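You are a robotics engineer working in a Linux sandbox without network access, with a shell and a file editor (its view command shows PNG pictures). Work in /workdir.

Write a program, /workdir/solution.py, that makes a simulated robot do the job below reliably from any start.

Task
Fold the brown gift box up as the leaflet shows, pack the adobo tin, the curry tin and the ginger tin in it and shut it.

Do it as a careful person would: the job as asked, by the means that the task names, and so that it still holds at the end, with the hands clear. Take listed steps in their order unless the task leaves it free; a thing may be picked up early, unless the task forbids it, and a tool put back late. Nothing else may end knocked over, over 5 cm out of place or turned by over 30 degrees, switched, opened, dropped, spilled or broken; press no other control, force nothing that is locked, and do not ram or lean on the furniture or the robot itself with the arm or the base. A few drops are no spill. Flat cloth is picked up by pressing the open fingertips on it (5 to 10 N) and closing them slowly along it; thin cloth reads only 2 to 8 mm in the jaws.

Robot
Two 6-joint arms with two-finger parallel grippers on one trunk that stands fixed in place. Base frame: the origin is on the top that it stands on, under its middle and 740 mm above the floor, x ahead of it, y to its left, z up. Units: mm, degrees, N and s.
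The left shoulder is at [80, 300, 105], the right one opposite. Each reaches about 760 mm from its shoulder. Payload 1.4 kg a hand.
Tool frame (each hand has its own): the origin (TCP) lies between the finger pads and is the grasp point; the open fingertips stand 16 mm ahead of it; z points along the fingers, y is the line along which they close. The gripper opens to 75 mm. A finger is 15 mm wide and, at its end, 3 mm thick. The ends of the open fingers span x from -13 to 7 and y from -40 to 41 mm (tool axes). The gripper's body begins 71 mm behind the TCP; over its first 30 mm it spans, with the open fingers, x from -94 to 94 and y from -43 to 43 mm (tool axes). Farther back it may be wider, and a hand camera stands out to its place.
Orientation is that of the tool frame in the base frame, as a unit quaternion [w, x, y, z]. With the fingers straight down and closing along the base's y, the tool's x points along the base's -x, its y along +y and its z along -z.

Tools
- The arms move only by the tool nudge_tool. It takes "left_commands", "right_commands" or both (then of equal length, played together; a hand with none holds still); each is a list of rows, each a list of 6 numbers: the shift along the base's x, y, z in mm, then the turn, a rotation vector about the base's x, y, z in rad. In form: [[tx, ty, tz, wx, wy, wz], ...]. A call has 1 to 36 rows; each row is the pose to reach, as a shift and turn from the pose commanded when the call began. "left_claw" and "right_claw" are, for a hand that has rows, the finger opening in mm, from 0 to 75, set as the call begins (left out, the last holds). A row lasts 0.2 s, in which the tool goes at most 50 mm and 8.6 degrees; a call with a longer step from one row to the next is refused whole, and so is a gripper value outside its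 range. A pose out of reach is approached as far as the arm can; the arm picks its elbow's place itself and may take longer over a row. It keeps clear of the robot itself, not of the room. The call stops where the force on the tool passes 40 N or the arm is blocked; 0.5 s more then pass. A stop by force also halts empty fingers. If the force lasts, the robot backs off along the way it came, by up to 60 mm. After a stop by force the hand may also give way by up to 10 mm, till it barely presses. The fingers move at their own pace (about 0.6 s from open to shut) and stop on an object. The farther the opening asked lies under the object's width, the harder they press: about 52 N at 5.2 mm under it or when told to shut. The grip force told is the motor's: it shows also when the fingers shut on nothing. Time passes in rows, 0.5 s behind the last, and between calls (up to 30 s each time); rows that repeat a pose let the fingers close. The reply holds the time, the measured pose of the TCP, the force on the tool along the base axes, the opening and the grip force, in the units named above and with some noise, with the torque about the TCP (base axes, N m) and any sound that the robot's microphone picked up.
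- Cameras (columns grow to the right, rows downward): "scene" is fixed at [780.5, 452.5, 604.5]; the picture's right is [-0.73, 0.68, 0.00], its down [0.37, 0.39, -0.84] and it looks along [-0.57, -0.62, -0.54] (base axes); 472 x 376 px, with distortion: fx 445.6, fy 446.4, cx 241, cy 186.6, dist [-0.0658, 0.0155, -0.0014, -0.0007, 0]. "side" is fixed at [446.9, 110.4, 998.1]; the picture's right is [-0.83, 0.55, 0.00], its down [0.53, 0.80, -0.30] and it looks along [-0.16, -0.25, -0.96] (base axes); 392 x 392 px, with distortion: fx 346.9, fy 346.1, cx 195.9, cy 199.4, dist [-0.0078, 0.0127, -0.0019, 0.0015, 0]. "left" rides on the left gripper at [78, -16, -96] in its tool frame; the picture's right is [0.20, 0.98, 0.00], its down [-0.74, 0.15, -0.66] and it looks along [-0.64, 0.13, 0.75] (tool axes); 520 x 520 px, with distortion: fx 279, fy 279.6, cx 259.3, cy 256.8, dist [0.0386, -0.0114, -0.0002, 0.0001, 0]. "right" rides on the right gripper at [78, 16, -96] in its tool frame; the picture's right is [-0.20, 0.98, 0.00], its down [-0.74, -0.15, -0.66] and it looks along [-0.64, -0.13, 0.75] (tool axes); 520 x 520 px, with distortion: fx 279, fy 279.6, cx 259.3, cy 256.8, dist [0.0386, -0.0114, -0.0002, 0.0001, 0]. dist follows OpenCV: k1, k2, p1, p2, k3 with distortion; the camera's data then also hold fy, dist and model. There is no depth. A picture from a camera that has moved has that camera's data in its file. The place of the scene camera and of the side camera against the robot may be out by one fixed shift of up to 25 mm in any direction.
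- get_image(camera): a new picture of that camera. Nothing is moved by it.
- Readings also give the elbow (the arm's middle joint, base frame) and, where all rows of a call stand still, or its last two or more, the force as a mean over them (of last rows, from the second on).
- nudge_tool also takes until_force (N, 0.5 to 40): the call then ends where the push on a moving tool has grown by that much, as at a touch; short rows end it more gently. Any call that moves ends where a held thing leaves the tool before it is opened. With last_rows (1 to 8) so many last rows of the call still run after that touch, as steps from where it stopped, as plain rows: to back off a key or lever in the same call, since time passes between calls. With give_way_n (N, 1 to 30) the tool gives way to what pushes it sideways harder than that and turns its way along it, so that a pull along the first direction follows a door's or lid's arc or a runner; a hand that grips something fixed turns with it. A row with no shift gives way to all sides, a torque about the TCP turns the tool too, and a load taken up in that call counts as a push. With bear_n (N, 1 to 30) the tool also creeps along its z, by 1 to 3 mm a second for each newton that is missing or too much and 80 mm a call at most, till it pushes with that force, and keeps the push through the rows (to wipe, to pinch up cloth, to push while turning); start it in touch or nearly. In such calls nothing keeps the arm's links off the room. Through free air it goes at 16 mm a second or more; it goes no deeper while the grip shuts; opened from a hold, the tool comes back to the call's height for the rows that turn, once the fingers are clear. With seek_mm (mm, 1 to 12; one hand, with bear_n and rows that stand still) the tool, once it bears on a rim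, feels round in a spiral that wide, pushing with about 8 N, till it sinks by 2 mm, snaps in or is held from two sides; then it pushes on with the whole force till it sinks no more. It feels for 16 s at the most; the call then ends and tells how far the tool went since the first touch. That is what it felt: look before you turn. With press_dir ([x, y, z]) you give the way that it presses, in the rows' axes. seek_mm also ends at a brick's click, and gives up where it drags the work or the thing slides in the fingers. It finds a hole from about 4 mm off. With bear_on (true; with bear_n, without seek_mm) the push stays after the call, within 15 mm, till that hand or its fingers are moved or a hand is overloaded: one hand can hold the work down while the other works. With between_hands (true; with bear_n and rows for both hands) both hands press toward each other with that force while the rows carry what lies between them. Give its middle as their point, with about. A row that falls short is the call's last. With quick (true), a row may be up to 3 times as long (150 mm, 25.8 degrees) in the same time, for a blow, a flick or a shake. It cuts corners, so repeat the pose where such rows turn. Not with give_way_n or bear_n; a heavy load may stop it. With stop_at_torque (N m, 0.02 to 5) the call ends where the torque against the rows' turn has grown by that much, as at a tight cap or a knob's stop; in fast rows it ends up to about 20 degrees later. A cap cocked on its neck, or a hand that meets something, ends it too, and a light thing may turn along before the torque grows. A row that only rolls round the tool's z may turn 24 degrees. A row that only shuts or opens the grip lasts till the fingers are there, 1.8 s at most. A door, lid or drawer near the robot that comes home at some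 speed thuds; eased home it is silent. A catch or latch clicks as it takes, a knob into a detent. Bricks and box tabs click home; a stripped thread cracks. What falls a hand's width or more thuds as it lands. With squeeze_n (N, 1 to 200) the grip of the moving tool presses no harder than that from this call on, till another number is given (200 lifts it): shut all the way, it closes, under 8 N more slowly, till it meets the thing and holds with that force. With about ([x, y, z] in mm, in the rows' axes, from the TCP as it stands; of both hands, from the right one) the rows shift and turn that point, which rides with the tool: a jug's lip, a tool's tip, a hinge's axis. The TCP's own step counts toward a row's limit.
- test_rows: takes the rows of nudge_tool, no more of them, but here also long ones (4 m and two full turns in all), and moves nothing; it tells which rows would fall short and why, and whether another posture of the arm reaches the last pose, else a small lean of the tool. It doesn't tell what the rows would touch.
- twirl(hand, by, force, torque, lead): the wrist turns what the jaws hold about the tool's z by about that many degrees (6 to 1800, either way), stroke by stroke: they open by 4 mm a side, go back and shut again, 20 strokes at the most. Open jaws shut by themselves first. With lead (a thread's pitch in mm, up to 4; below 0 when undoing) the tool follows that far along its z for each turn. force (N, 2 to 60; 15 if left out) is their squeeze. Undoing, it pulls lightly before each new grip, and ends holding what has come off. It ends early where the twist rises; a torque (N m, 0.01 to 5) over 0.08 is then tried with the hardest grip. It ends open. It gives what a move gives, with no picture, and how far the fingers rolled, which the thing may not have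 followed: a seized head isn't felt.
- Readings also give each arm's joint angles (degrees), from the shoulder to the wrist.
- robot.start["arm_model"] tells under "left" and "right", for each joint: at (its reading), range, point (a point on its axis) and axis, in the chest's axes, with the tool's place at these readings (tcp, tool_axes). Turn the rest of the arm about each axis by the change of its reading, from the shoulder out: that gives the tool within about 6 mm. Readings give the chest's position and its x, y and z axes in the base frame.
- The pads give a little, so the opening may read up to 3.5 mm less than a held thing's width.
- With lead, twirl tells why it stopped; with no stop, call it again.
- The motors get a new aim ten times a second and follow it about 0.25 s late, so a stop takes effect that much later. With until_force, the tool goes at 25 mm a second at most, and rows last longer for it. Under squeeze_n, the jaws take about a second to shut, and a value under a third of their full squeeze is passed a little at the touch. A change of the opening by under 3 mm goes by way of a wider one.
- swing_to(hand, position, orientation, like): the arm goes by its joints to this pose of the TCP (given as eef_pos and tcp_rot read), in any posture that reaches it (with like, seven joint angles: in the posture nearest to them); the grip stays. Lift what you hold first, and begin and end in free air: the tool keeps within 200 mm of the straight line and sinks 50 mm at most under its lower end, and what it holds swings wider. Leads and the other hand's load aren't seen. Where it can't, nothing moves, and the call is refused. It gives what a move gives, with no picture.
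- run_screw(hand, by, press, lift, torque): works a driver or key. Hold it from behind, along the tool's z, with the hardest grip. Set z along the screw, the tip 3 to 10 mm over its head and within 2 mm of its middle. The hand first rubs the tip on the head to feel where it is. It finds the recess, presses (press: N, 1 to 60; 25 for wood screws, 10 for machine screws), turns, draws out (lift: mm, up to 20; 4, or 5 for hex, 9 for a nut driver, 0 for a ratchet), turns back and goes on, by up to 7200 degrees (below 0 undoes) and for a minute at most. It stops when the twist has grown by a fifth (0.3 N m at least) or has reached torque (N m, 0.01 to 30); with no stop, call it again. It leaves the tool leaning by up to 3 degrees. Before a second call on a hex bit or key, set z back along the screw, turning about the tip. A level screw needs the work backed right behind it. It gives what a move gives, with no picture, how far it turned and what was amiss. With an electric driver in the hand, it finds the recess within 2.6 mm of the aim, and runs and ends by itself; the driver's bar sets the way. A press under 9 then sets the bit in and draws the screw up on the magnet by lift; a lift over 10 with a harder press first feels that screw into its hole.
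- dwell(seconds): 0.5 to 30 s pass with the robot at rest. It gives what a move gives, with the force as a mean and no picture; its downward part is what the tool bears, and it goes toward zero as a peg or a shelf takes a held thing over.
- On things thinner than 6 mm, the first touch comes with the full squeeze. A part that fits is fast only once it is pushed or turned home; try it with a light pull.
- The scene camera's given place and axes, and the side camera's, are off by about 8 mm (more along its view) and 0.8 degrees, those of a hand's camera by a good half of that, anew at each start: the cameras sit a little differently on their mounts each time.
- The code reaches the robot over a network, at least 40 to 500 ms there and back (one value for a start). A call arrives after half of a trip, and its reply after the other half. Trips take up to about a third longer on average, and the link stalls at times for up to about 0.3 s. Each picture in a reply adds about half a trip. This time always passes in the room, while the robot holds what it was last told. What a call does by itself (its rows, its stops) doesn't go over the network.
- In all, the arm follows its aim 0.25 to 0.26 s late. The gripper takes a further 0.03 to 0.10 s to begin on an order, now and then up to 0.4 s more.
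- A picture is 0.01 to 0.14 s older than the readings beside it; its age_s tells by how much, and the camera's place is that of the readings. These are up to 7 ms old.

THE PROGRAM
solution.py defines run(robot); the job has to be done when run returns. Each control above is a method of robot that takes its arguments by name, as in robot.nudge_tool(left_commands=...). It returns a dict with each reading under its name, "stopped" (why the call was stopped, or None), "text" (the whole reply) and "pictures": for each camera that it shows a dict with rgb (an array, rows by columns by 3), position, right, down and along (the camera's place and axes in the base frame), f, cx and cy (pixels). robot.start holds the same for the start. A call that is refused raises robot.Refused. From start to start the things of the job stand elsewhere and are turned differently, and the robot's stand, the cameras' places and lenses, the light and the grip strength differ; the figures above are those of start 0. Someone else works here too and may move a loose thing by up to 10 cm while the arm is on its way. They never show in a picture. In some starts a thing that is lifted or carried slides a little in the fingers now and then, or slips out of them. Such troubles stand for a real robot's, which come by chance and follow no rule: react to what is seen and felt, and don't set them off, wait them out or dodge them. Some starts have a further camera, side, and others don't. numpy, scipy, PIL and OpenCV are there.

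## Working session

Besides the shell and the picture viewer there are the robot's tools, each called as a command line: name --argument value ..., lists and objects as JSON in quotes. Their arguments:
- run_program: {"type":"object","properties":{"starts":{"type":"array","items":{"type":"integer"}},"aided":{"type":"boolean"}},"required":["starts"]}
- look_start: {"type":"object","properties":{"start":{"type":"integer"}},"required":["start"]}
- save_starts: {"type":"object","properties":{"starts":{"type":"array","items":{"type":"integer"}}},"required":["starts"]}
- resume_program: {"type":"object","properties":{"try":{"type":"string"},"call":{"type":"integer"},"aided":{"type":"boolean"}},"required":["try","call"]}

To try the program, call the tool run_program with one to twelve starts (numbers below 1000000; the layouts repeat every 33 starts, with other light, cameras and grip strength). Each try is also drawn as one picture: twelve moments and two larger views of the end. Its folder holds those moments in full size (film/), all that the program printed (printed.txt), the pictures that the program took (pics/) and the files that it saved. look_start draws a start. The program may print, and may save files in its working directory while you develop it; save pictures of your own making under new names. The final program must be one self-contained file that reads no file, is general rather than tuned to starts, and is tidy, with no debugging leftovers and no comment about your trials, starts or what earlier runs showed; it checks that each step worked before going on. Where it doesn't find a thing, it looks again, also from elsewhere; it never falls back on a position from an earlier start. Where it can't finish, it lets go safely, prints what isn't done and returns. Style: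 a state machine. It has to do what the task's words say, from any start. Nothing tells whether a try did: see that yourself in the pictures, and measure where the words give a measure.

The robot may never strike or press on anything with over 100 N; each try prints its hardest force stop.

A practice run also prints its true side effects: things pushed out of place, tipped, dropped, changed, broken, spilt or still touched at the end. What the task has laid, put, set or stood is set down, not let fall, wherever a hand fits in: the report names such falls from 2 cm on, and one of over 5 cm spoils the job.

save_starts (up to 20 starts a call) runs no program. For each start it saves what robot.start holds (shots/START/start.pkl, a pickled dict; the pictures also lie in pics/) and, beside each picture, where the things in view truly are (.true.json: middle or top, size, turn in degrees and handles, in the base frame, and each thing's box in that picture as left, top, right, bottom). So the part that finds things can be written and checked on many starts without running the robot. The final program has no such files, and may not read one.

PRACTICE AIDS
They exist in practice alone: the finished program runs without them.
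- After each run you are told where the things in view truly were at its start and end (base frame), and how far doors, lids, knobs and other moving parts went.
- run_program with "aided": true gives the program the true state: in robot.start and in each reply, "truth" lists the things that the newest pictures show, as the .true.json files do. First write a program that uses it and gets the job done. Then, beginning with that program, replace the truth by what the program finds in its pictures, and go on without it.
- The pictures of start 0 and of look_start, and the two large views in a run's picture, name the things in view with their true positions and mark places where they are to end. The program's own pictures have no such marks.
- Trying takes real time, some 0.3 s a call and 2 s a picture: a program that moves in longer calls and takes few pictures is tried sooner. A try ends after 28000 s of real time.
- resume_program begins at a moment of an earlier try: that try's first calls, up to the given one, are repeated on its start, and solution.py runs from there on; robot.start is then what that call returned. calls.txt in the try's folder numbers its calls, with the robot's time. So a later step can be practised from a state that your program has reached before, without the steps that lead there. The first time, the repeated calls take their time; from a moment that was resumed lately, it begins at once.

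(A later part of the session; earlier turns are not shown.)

```bash
cd /workdir; ls; cat dev/e38.py
```

```text
dev
pics
runs
shots
solution.py
start0
tmp
def main(x):
    x.pic("side"); N = "right"; F = "left"
    sidehold(x, F, -1, (360, -150, 248), f=17, b=25, z=25)
    c, B = x.box(); x.fly(N, poke(c, B, 1, (-50, 190), 150, 35, 5, 90)[:2])
    wing(x, N, 1, el=50, el2=40, z=110)
    x.go(N, poke(c, B, 1, (20, 170), 130, 20, 10, 90))
    to = (335, -170, 282); x.go(F, sidegrip(*frame(*to), -1, z=27), mm=15); x.expect(*to); leave(x, F); x.by(F, [-20, 110, 40]); S(x, "left", F); c, B = x.box()
    p, R, _ = wallpose(c, B, 60, -10, -1); x.go(N, (p + UP * 75 + B[:, 1] * 60, R), claw=45); x.go(N, (p - R[:, 2] * 55, R), (p, R)); x.go(N, (p, R), claw=0, squeeze_n=200, hold=4)
    seat(x, N, 12); S(x, "hold", N)
    c, B = x.box(); x.fly(F, flappose(c, B, -1, 0, -1, U=220)[:2])
    gflap(x, F, -1, -1, 0, 110, 65); pinch(x, F, -1); wing(x, F, -1)
    leave(x, N, 60); c, B = x.box(); x.by(N, B[:, 1] * 150 + B[:, 0] * 10); S(x, "N off", N); c, B = x.box()
    x.go(F, poke(c, B, -1, (-20, 190), 170, 65, 10, 90)); x.fly(F, flappose(c, B, -1, -25, -1, 15, r=15, U=170)[:2])
    shut(x, F, -1)
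    x.dwell(20); S(x, "later", F, ("side", "scene"))
```

resume_program --try "067_start24" --call 343 --aided true

```text
start 24: the program ran to its end; ended at 815 s after 75 calls; force stops 0; side effects: gift box front is still touched; gift box lid is still touched; gift box flap is still touched; picture: runs/068_start24/film.png
truly, at the start (base frame, mm): brown gift box middle [325.0, 6.0, 2.0], turned 112.0 degrees; adobo tin middle [277.0, 308.0, 17.0], turned 20.0 degrees; brown gift box inside top [321.0, 4.0, 3.0], turned 112.0 degrees; curry tin middle [234.0, 385.0, 17.0], turned 29.0 degrees; ginger tin middle [192.0, 462.0, 17.0], turned 38.0 degrees; brown gift box left inner wall middle [401.0, -187.0, 2.0], turned to 0.0 degrees (shut 90.0, open 0.0); brown gift box left wall top middle [388.0, -154.0, 2.0], turned to 0.0 degrees (shut 90.0, open 0.0); brown gift box left outer wall middle [375.0, -121.0, 2.0], turned to 0.0 degrees (shut 90.0, open 0.0); brown gift box left back ear middle [284.0, -149.0, 2.0], turned to 0.0 degrees (shut 90.0, open 0.0); brown gift box left front ear middle [461.0, -79.0, 2.0], turned to -0.0 degrees (shut 90.0, open 0.0); white tin board middle [234.0, 385.0, 4.0], turned 29.0 degrees; brown gift box left lid wing middle [189.0, -173.0, 2.0], turned to 0.0 degrees (shut 90.0, open 0.0); brown gift box back wall middle [235.0, -30.0, 2.0], turned to -0.0 degrees (shut 90.0, open 0.0); brown gift box front wall middle [414.0, 41.0, 2.0], turned to 0.0 degrees (shut 90.0, open 0.0); brown gift box lid middle [147.0, -65.0, 2.0], turned to -0.0 degrees (shut 90.0, open 0.0); brown gift box tuck flap middle [62.0, -99.0, 2.0], turned to -0.0 degrees (shut 90.0, open 0.0)
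truly, at the end (base frame, mm): brown gift box middle [339.0, -170.0, 2.0], turned -80.0 degrees; adobo tin middle [329.0, -221.0, 12.0], turned -119.0 degrees; brown gift box inside top [343.0, -169.0, 3.0], turned -80.0 degrees; curry tin middle [343.0, -163.0, 12.0], turned -140.0 degrees; ginger tin middle [312.0, -122.0, 12.0], turned -143.0 degrees; brown gift box left lid wing middle [390.0, -43.0, 130.0], turned to 1.0 degrees (shut 90.0, open 0.0); brown gift box right front ear middle [320.0, -274.0, 34.0], turned to 89.5 degrees (shut 90.0, open 0.0); brown gift box front wall middle [275.0, -181.0, 34.0], turned to 87.8 degrees (shut 90.0, open 0.0); brown gift box tuck flap middle [396.0, -160.0, 167.0], turned to 147.4 degrees (shut 90.0, open 0.0); brown gift box right wall top middle [356.0, -269.0, 67.0], turned to 88.6 degrees (shut 90.0, open 0.0); brown gift box right inner wall middle [355.0, -265.0, 35.0], turned to 90.8 degrees (shut 90.0, open 0.0); brown gift box lid middle [410.0, -158.0, 129.0], turned to 1.9 degrees (shut 90.0, open 0.0); brown gift box right outer wall middle [356.0, -272.0, 34.0], turned to 89.6 degrees (shut 90.0, open 0.0); brown gift box right back ear middle [393.0, -262.0, 35.0], turned to 89.5 degrees (shut 90.0, open 0.0); brown gift box left wall top middle [322.0, -71.0, 67.0], turned to 85.0 degrees (shut 90.0, open 0.0); brown gift box back wall middle [405.0, -159.0, 34.0], turned to 85.4 degrees (shut 90.0, open 0.0)
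truly, parts that move: brown gift box left inner wall turns from 90 (shut) to 0 (open) degrees: 0 at the start, 0 to 94.8 on the way, 94.3 at the end; brown gift box left wall top turns from 90 (shut) to 0 (open) degrees: 0 at the start, 0 to 86.3 on the way, 85 at the end; brown gift box left outer wall turns from 90 (shut) to 0 (open) degrees: 0 at the start, 0 to 90.4 on the way, 89.5 at the end; brown gift box left back ear turns from 90 (shut) to 0 (open) degrees: 0 at the start, 0 to 89.9 on the way, 89.5 at the end; brown gift box left front ear turns from 90 (shut) to 0 (open) degrees: -0 at the start, -0 to 90 on the way, 89.5 at the end; brown gift box left lid wing turns from 90 (shut) to 0 (open) degrees: 0 at the start, 0 to 1.2 on the way, 1 at the end; brown gift box back wall turns from 90 (shut) to 0 (open) degrees: -0 at the start, -0 to 85.4 on the way, 85.4 at the end; brown gift box front wall turns from 90 (shut) to 0 (open) degrees: 0 at the start, 0 to 87.8 on the way, 87.8 at the end
2] rot=[ 0. -1. -0.] gap=60 box 361,-148,2 y-112 t0 bw=85 fw=84 lbe=90 lfe=90 liw=95 llw=1 low=90 lwt=86 l=-1 rbe=90 rfe=90 riw=91 rlw=61 row=90 rwt=88
368 wing105 r tip=[-71.1  78.7 112.9] err=[ 0.8 -5.2  0.9] rot=[-1. -0.  0.] gap=75 box 361,-148,2 y-112 t0 bw=85 fw=84 lbe=90 lfe=90 liw=95 llw=1 low=90 lwt=86 rbe=90 rfe=90 riw=91 rlw=112 row=90 rwt=88
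373 pinched r tip=[-64.4  64.7 114.9] err=[1.2 2.8 2.9] rot=[-1. -1. -2.] gap=33 box 366,-148,4 y-109 t1 bw=85 fw=84 lbe=90 lfe=90 liw=94 llw=1 low=90 lwt=86 l=-1 rbe=90 rfe=90 riw=91 rlw=139 row=90 rwt=88
377 wing off r tip=[-60.4 126.  108. ] err=[ 2.9 -1.1 -4. ] rot=[ 0. -1. -0.] gap=75 box 365,-147,2 y-110 t0 bw=85 fw=84 lbe=90 lfe=90 liw=94 llw=1 low=90 lwt=86 l=2 rbe=90 rfe=90 riw=91 rlw=61 row=90 rwt=88
384 left l tip=[  47.9 -210.4  130.4] err=[ 0.2 -0.6  1. ] rot=[ 0.  0. -0.] gap=35 box 331,-166,2 y-79 t0 bw=85 fw=84 lbe=90 lfe=90 liw=94 llw=1 low=90 lwt=85 l=2 rbe=90 rfe=90 riw=91 rlw=61 row=90 rwt=88
390 hold r tip=[63.8 51.6 41.8] err=[-5.5 -6.4  3.2] rot=[-2.  1. -1.] gap=2 box 339,-169,2 y-81 t0 bw=85 fw=88 lbe=90 lfe=90 liw=94 llw=1 low=90 lwt=85 rbe=90 rfe=90 riw=91 rlw=62 row=90 rwt=89
397 flap grip l tip=[-83.1 -64.8 226.3] err=[ 0.6 -0.8 -1.3] rot=[-0.  0.  0.] gap=2 box 339,-169,2 y-81 t0 bw=85 fw=88 lbe=90 lfe=90 liw=94 llw=1 low=90 lwt=85 l=1 rbe=90 rfe=90 riw=91 rlw=62 row=90 rwt=89 tf=-1
401 flap bent l tip=[-49.  -67.5 180.2] err=[-5.  -2.5 -1.9] rot=[-0. -0.  1.] gap=2 box 339,-170,2 y-81 t0 bw=85 fw=88 lbe=90 lfe=90 liw=94 llw=1 low=90 lwt=85 rbe=90 rfe=90 riw=91 rlw=62 row=90 rwt=89 tf=110
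405 flap off l tip=[ -49.5 -165.5  209.3] err=[ 0.1  0.4 -0.5] rot=[ 0. -0. -0.] gap=50 box 339,-170,2 y-81 t0 bw=85 fw=88 lbe=90 lfe=90 liw=94 llw=1 low=90 lwt=85 l=1 rbe=90 rfe=90 riw=91 rlw=62 row=90 rwt=89 tf=58
411 flap105 l tip=[-57.3 -61.  177.7] err=[ 6.4 -3.5 -8.6] rot=[-2. -1. -0.] gap=75 box 339,-170,2 y-81 t0 bw=85 fw=88 lbe=90 lfe=90 liw=94 llw=1 low=90 lwt=85 l=5 rbe=90 rfe=90 riw=91 rlw=62 row=90 rwt=89 tf=106
415 flap130 l tip=[-54.7 -60.  161.9] err=[ 5.5 -2.5 -7.6] rot=[-1. -2. -0.] gap=42 box 339,-170,2 y-81 t0 bw=85 fw=88 lbe=90 lfe=90 liw=94 llw=1 low=90 lwt=85 l=5 rbe=90 rfe=90 riw=91 rlw=62 row=90 rwt=89 tf=131
STOPPED 416 stopped in row 4 (left hand): the held thing left the tool; the commanded pose is now the measured one
box 339,-170,2 y-80 t0 bw=85 fw=88 lbe=90 lfe=90 liw=94 llw=1 low=90 lwt=85 l=2 rbe=90 rfe=90 riw=91 rlw=62 row=90 rwt=89 tf=148
UNREACHABLE stopped
```

```bash
cd /workdir; cat dev/xlib.py; grep -n "^def " dev/p2.py; head -c 3000 runs/068_start24/printed.txt
```

```text
import pickle
np.set_printoptions(suppress=True, precision=1, linewidth=200)
HANDS = ("left", "right")
TIP = np.array([0, 0, 16.])
KP = np.array([80, 80, 80, 10, 10, 10.])
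FOOT = {"left": np.array([60, 300, 0.]), "right": np.array([60, -300, 0.])}
def radial(h, p): return unit((p - FOOT[h]) * [1, 1, 0])
BAND = np.array([0.35, 1.05, 0.85, 0.75, 0.7, 0.75])
CAL = {'right': [1.47, -0.12, 1.0, 2.63, 3.02, -1.03, 18.63, 2.54, -1.07, -0.46, -0.63, 0.93, 0.42, -2.54, 0.0], 'left': [-0.44, 0.39, 0.34, 1.38, 0.18, 0.33, 6.51, -1.42, -1.58, 0.35, -0.65, -0.71, 0.08, -1.63, -0.0]}


def blend(a, b, t):
    return a[0] + (b[0] - a[0]) * t, Rotation.from_rotvec(rotvec(b[1] @ a[1].T) * t).as_matrix() @ a[1]


def six(f):
    return np.r_[f, np.zeros(6 - len(f))]


class Unreachable(Exception):
    pass


class X:
    def __init__(self, robot, state=None, model=None):
        self.robot = robot
        self.now = robot.start
        self.model = model or robot.start["arm_model"]
        self.arm = {h: Arm(self.model[h], np.array([0, 0, 105.])) for h in HANDS}
        for h in HANDS:
            self.arm[h].error = np.array(CAL[h])
        self.truth, self.log, self.n = {}, [], 0
        self.take(robot.start)
        self.sent = {h: self.q(h) for h in HANDS}
        self.goal = {h: self.q(h) for h in HANDS}
        self.lead = {h: np.zeros(6) for h in HANDS}
        self.push = {h: np.zeros(3) for h in HANDS}
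        if state:
            self.sent, self.goal, self.lead, self.push = ({h: np.array(v) for h, v in d.items()} for d in state[:4])
            self.n = state[4]
            self.truth = state[5] if len(state) > 5 else {}

    def take(self, reply):
        if "left_eef_pos" in reply:
            self.now = reply
        for t in reply.get("truth", []) or []:
            self.truth[t["name"].replace("brown gift box ", "")] = t
        return reply

    def q(self, h):
        return np.array(self.now[h + "_joint angles"], float)[Arm.JOINTS]

    def pose(self, h):
        return self.arm[h].true(self.q(h))

    def aim(self, h):
        return self.arm[h].true(self.goal[h])

    def force(self, h):
        return np.array(self.now[h + "_wrist_force"], float)

    def send(self, cmds, claws=None, **kw):
        n = max(len(c) for c in cmds.values())
        cmds = {h: np.array([self.sent[h]] + (list(c) + [c[-1]] * n)[:n]) for h, c in cmds.items()}
        parts = np.ones(n)
        for h, c in cmds.items():
            p, r = self.arm[h].read(c)
            parts = np.maximum(parts, np.ceil(np.maximum(np.linalg.norm(np.diff(p, axis=0), axis=1) / 46, Rotation.from_matrix(r[1:] @ r[:-1].transpose(0, 2, 1)).magnitude() / 0.14)))
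        cmds = {h: [c[i] + (c[i + 1] - c[i]) * (j + 1) / parts[i] for i in range(n) for j in range(int(parts[i]))] for h, c in cmds.items()}
        n = int(parts.sum())
        for i in range(0, n, 36):
            args, ends = dict(kw), {}
            for h, c in cmds.items():
                c = np.array((list(c) + [c[-1]] * n)[i:min(n, i + 36)])
                p0, r0 = self.arm[h].read(self.sent[h])
                p, r = self.arm[h].read(c)
                args[h + "_commands"] = np.c_[p - p0, Rotation.from_matrix(r @ r0.T).as_rotvec()].tolist()
                ends[h] = c[-1]
                if claws and h in claws and i == 0:
                    args[h + "_claw"] = claws[h]
            reply = self.take(self.robot.nudge_tool(**args))
            self.sent.update(ends)
            extra = [l for l in reply["text"].split("\n") if any(w in l for w in ("short", "sound", "click", "thud", "heard", "micro"))]
            if extra: print("   !!", self.n + 1, [e[-110:] for e in extra])
            if reply["stopped"]:
                print("STOPPED", self.n + 1, reply["stopped"])
                for h in HANDS:
                    self.sent[h] = self.goal[h] = self.q(h); self.lead[h] = np.zeros(6); self.push[h] = np.zeros(3)
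            self.note("nudge", reply)
            if reply["stopped"] and "until_force" not in kw:
                self.pic("side", "scene"); print(self.state()); raise Unreachable("stopped")
            if reply["stopped"]:
                break
        return reply

    def relax(self, h, force=None):
        q = self.q(h)
        self.goal[h], self.push[h], self.lead[h] = q, six(force if force is not None else [0, 0, 0]), np.zeros(6)
        q = q + self.bend(h, q, self.push[h])
        self.send({h: [self.sent[h] + (q - self.sent[h]) * t for t in (0.34, 0.67, 1)]})

    def expect(self, *a): pass

    def dwell(self, seconds):
        self.note("dwell", self.take(self.robot.dwell(seconds=seconds)))

    def note(self, kind, reply):
        self.n += 1
        self.log.append({"kind": kind, "n": self.n, "state": [{h: v.tolist() for h, v in d.items()} for d in (self.sent, self.goal, self.lead, self.push)] + [self.n, dict(self.truth)],
                         "reply": {k: v for k, v in reply.items() if k != "pictures"}})

    def bend(self, h, q, force):
        if not np.any(force):
            return np.zeros(6)
        p, r = self.arm[h].true(q + np.vstack([np.zeros(6), np.eye(6) * 0.01]))
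        tip = p + r @ TIP
        jac = np.c_[(tip[1:] - tip[0]) / 1000, Rotation.from_matrix(r[1:] @ r[0].T).as_rotvec()] / math.radians(0.01)
        return np.degrees(jac @ six(force) / KP)

    def playq(self, paths, claws=None, hold=2, comp=3, **kw):
        cmds = {}
        for h, qs in paths.items():
            lead, last, out = self.lead[h], self.goal[h] + self.bend(h, self.goal[h], self.push[h]), []
            for q in qs:
                self.goal[h], self.push[h] = q[:6], (q[6:] if len(q) > 6 else self.push[h])
                q = self.goal[h] + self.bend(h, self.goal[h], self.push[h])
                lead = np.clip(lead + comp * (q - last), np.minimum(-BAND, lead), np.maximum(BAND, lead))
                last = q
                out.append(q + lead)
            cmds[h] = out + out[-1:] * hold
            self.lead[h] = lead
        return self.send(cmds, claws, **kw)

    def ik(self, h, pose):
        q, room = self.arm[h].solve(np.array(pose[0], float), pose[1])
        if room < 3:
            raise Unreachable(f"{h} {pose[0]} z={pose[1][:, 2]} q={q} room={room:.1f}")
        return q

    def route(self, h, poses, mm=25, deg=5):
        out, a, fa = [], self.aim(h), six(self.push[h])
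        for b in poses:
            fb = six(b[2]) if len(b) > 2 else np.zeros(6)
            b = (np.array(b[0], float), b[1])
            n = max(1, math.ceil(np.linalg.norm(b[0] - a[0]) / mm), math.ceil(np.degrees(np.linalg.norm(rotvec(b[1] @ a[1].T))) / deg), math.ceil(np.linalg.norm((fb - fa)[:3]) / 3))
            out += [np.r_[self.ik(h, blend(a, b, (i + 1) / n)), fa + (fb - fa) * (i + 1) / n] for i in range(n)]
            a, fa = b, fb
        return out

    def jroute(self, h, qb):
        qa, n = self.goal[h], 1
        while True:
            qs = qa + (qb - qa) * np.linspace(0, 1, n + 1)[:, None]
            p, r = self.arm[h].true(qs)
            if np.linalg.norm(np.diff(p, axis=0), axis=1).max() < 30 and Rotation.from_matrix(r[1:] @ r[:-1].transpose(0, 2, 1)).magnitude().max() < 0.085:
                return list(qs[1:])
            n += 1 + n // 4

    def go(self, h, *poses, mm=25, deg=5, claw=None, **kw):
        return self.playq({h: self.route(h, poses, mm, deg)}, None if claw is None else {h: claw}, **kw)

    def fly(self, h, pose, claw=None):
        return self.playq({h: self.jroute(h, self.ik(h, pose))}, None if claw is None else {h: claw})

    def both(self, left, right, mm=25, deg=5, claws=None, **kw):
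        return self.playq({"left": self.route("left", left, mm, deg), "right": self.route("right", right, mm, deg)}, claws, **kw)

    def by(self, h, d, **kw):
        p, r = self.aim(h)
        return self.go(h, (p + np.array(d, float), r), **kw)

    def claw(self, h, gap, rows=4, **kw):
        return self.playq({h: [self.goal[h]] * rows}, {h: gap}, **kw)

    def settle(self, h, times=1):
        for _ in range(times):
            q = self.q(h); e = self.goal[h] - q; lead = self.sent[h] - q
            cmd = np.where(abs(e) < 0.12, self.sent[h], np.where(e * lead > 0.5 * BAND * abs(e), self.sent[h] + e, self.goal[h] + np.sign(e) * BAND * 0.9))
            self.lead[h] = cmd - self.goal[h]
            self.send({h: [cmd] * 3})

    def pic(self, *cams):
        for cam in cams:
            reply = self.take(self.robot.get_image(camera=cam))
            self.note("pic " + cam, reply)
        return View(reply["pictures"][cam])

    def save(self):
        pickle.dump({"log": self.log, "model": self.model, "start": {k: v for k, v in self.robot.start.items() if k != "pictures"}}, open("log.pkl", "wb"))

    def show(self, tag, h, tip=(0, 0, 16)):
        p, r = self.pose(h); a, ar = self.aim(h); c, B = self.box()
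        p, a = p + r @ tip, a + ar @ tip
        print(f"{self.n} {tag} {h[0]} tip={B.T @ (p - c)} err={B.T @ (p - a)} rot={np.degrees(B.T @ rotvec(r @ ar.T)).round()} gap={self.now[h + '_finger_gap']:.0f}", self.state())

    def state(self):
        b = self.truth["brown gift box"]
        short = lambda k: "".join(w[0] for w in k.split())
        return f"box {b['centre'][0]:.0f},{b['centre'][1]:.0f},{b['centre'][2]:.0f} y{b['yaw']:.0f} t{b['tilt']} " + " ".join(f"{short(k)}={t['now']:.0f}" for k, t in sorted(self.truth.items()) if "now" in t and abs(t["now"]) > 0.5)

    def box(self):
        b = self.truth["brown gift box"]
        yaw = math.radians(b["yaw"])
        f = np.array([math.sin(yaw), -math.cos(yaw), 0])
        return np.array([*b["centre"][:2], 0.0]), np.column_stack([f, np.cross(UP, f), UP])

    def P(self, f, u, z):
        c, B = self.box()
        return c + B @ [f, u, z]


def run(robot):
    x = X(robot, *RESUME) if "RESUME" in globals() else X(robot)
    try:
        main(x)
    except Unreachable as e:
        print("UNREACHABLE", e)
    finally:
        x.save()


def hold(x, h, f, u, lean=0.4, force=15, toward=None):
    p = x.P(f, u, 3); rad = radial(h, p); R = tool_axes(-UP + lean * (rad if toward is None else toward), -rad); p = p - R @ TIP
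    x.fly(h, (p + UP * 90, R), claw=0); x.go(h, (p + UP * 12, R)); x.go(h, (p, R), (p, R, -UP * force), mm=6)
3:def at(p, R, F=(0, 0, 0), tip=TIP, M=(0, 0, 0)):
6:def S(x, tag, h, cams=("side",)): x.pic(*cams); x.show(tag, h)
8:def drag(x, h, loc, to, yaw, N=5, mu=0.7):
16:def span(x, h, U, t0, t1, a=6, sq=8, N=12, side=-1, pics=(), gap=66, release=True):
31:def frame(cx, cy, yaw):
34:def wallpose(c, B, U, sk, side, th=0, w=90, lift=0, F=(0, 0, 0), where=None, r=34):
41:def regrip(x, h, U, sk, side, r=34, fly=False):
49:def stand(x, h, c, B, U, sk, side, wait=30):
62:def earpose(c, B, sg, e, sk, w=0, r=38, a=30, lift=0, F=(0, 0, 0), M=(0, 0, 0), shift=0):
68:def lean_pose(p, direction, degrees, xdir): 
71:def lidpose(c, B, sg, phi, lam=0, U=85, d=62, dip=0, sk=0, F=(0, 0, 0), M=(0, 0, 0), dn=0, tip=TIP):
77:def seat(x, h, depth=35, force=8):
80:def poke(c, B, sg, fu, z, tilt, psi=0, kind="A", F=(0, 0, 0), tip=TIP):
84:def earpt(end, e, r=42, off=6):
86:def poke(c, B, sg, fu, z, a, b=0, chi=90, F=(0, 0, 0), tip=TIP):
90:def ears(x, h, sg):
100:def holdwall(x, g, U, sk, side, to, down=12):
105:def seat(x, h, down=8):
108:def holdwall(x, g, U, sk, side, to, down=12):
113:def ears(x, h, sg, gap=60):
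125:def ears(x, h, sg, gap=60):
138:def ears(x, h, sg, gap=66):
150:def tilted(c, B, sg, pose, deg):
153:def chain_in(x, h, g, sg, down=12):
161:def roll(x, h, sg, f0=0, b=28, r=45, a0=8):
173:def tap(x, h, sg):
178:def sidegrip(c, B, sg, f=17, b=25, z=25, F=(0, 0, 0)): return poke(c, B, sg, (f, 100), z, 0, b, 0, F=F)
179:def ears(x, h, sg, gap=66, a=38, bb=0):
191:def chain_in(x, h, g, sg, down=12, b=15):
198:def roll(x, h, sg, f0=0, b=28, r=45, a0=6):
210:def click(x, h, sg, b=20):
215:def lidgrip(x, g, sg, sk=20, d=70):
218:def flap(x, h, sg, a=25, b=42, u=45):
227:def wing(x, h, sg, a=65, z=108, b0=0, b1=45, top=152):
236:def shut(x, h, g, sg, a=50, u=30):
246:def tin(x, h, name, fu, sg, t):
258:def flap(x, h, sg, a=35, b=60, u=30):
270:def sidehold(x, g, sg, to=None, down=12, f=38, b=42, z=42):
275:def leave(x, g, d=70):
277:def park(x, h): x.fly(h, (np.array([300, 450 if h == "left" else -450, 130]), tool_axes(-UP, [-.8, -.5 if h == "left" else .5, 0])))
278:def flappose(c, B, sg, phi, flip, sk=0, lean=-5, r=40, U=70, F=(0, 0, 0), M=(0, 0, 0), roll=0):
283:def wing(x, h, sg, a=65, z=112, b0=0, b1=45, top=152, r=38):
293:def gflap(x, h, sg, flip, p0, p1, back, wait=0):
300:def sidehold(x, g, sg, to=None, down=12, f=38, b=42, z=42):
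305:def gflap(x, h, sg, flip, p0, p1, back, wait=0, roll=0):
312:def shut(x, h, g, sg, a=50, u=30):
322:def wing(x, h, sg, el=35, z=118, turn=70, top=155, r=38, gap=64):
332:def pinch(x, h, sg, rest=58, sk=30, U=60):
342:def shut(x, h, sg, a=50, u=20):
351:def shut(x, h, sg, a=62, b=15, u=30):
360:def shut(x, h, sg, sk=35, U=30, g=36):
374:def wing(x, h, sg, el=35, z=115, turn=70, top=120, r=36, gap=60, el2=25):
390:def tin(x, h, name, fu, sg, t):
351 hold l tip=[  20.5 -100.3   21.8] err=[ 4.2 -2.1  0.1] rot=[-0. -1. -0.] gap=8 box 360,-148,2 y-112 t0 bw=85 fw=84 lbe=90 lfe=90 liw=95 llw=1 low=90 lwt=86 rbe=90 rfe=90 riw=91 row=90 rwt=88
356 wing grip r tip=[-71.4 118.2 109.9] err=[ 1.6 -1.8 -0.1] rot=[-0. -1. -1.] gap=2 box 360,-148,2 y-112 t0 bw=85 fw=84 lbe=90 lfe=90 liw=95 llw=1 low=90 lwt=86 l=4 rbe=90 rfe=90 riw=91 rlw=1 row=90 rwt=88
361 wing120 r tip=[-31.7  47.  106.9] err=[-2.1 -0.9 -3.1] rot=[ 0.  0. -1.] gap=60 box 361,-148,2 y-112 t0 bw=85 fw=84 lbe=90 lfe=90 liw=95 llw=1 low=90 lwt=86 l=-1 rbe=90 rfe=90 riw=91 rlw=118 row=90 rwt=88
363 wing off r tip=[ -5.1 132.8 114.8] err=[ 1.1 -0.1 -5.2] rot=[ 0. -1. -0.] gap=60 box 361,-148,2 y-112 t0 bw=85 fw=84 lbe=90 lfe=90 liw=95 llw=1 low=90 lwt=86 l=-1 rbe=90 rfe=90 riw=91 rlw=61 row=90 rwt=88
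368 wing105 r tip=[-71.1  78.7 112.9] err=[ 0.8 -5.2  0.9] rot=[-1. -0.  0.] gap=75 box 361,-148,2 y-112 t0 bw=85 fw=84 lbe=90 lfe=90 liw=95 llw=1 low=90 lwt=86 rbe=90 rfe=90 riw=91 rlw=112 row=90 rwt=88
373 pinched r tip=[-64.4  64.7 114.9] err=[1.2 2.8 2.9] rot=[-1. -1. -2.] gap=33 box 366,-148,4 y-109 t1 bw=85 fw=84 lbe=90 lfe=90 liw=94 llw=1 low=90 lwt=86 l=-1 rbe=90 rfe=90 riw=91 rlw=139 row=90 rwt=88
377 wing off r tip=[-60.4 126.  108. ] err=[ 2.9 -1.1 -4. ] rot=[ 0. -1. -0.] gap=75 box 365,-147,2 y-110 t0 bw=85 fw=84 lbe=90 lfe=90 liw=94 llw=1 low=90 lwt=86 l=2 rbe=90 rfe=90 riw=91 rlw=61 row=90 rwt=88
384 left l tip=[  47.9 -210.4  130.4] err=[ 0.2 -0.6  1. ] rot=[ 0.  0. -0.] gap=35 box 331,-166,2 y-79 t0 bw=85 fw=84 lbe=90 lfe=90 liw=94 llw=1 low=90 lwt=85 l=2 rbe=90 rfe=90 riw=91 rlw=61 row=90 rwt=88
390 hold r tip=[63.8 51.6 41.8] err=[-5.5 -6.4  3.2] rot=[-2.  1. -1.] gap=2 box 339,-169,2 y-81 t0 bw=85 fw=88 lbe=90 lfe=90 liw=94 llw=1 low=90 lwt=85 rbe=90 rfe=90 riw=91 rlw=62 row=90 rwt=89
397 flap grip l tip=[-83.1 -64.8 226.3] err=[ 0.6 -0.8 -1.3] rot=[-0.  0.  0.] gap=2 box 339,-169,2 y-81 t0 bw=85 fw=88 lbe=90 lfe=90 liw=94 llw=1 low=90 lwt=85 l=1 rbe=90 rfe=90 riw=91 rlw=62 row=90 rwt=89 tf=-1
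401 flap bent l tip=[-49.  -67.5 180.2] err=[-5.  -2.5 -1.9] rot=[-0. -0.  1.] gap=2 box 339,-170,2 y-81 t0 bw=85 fw=88 lbe=90 lfe=90 liw=94 llw=1 low=90 lwt=85 rbe=90 rfe=90 riw=91 rlw=62 row=90 rwt=89 tf=110
405 flap off l tip=[ -49.5 -165.5  209.3] err=[ 0.1  0.4 -0.5] rot=[ 0. -0. -0.] gap=50 box 339,-170,2 y-81 t0 bw=85 fw=88 lbe=90 lfe=90 liw=94 llw=1 low=90 lwt=85 l=1 rbe=90 rfe=90 riw=91 rlw=62 row=90 rwt=89 tf=58
411 flap105 l tip=[-57.3 -61.  177.7] err=[ 6.4 -3.5 -8.6] rot=[-2. -1. -0.] gap=75 box 339,-170,2 y-81 t0 bw=85 fw=88 lbe=90 lfe=90 liw=94 llw=1 low=90 lwt=85 l=5 rbe=90 rfe=90 riw=91 rlw=62 row=90 rwt=89 tf=106
415 flap130 l tip=[-54.7 -60.  161.9] err=[ 5.5 -2.5 -7.6] rot=[-1. -2. -0.] gap=42 box 339,-170,2 y-81 t0 bw=85 fw=88 lbe=90 lfe=90 liw=94 llw=1 low=90 lwt=85 l=5 rbe=90 rfe=90 riw=91 rlw=62 row=90 rwt=89 tf=131
STOPPED 416 stopped in row 4 (left hand): the held thing left the tool; the commanded pose is no
```

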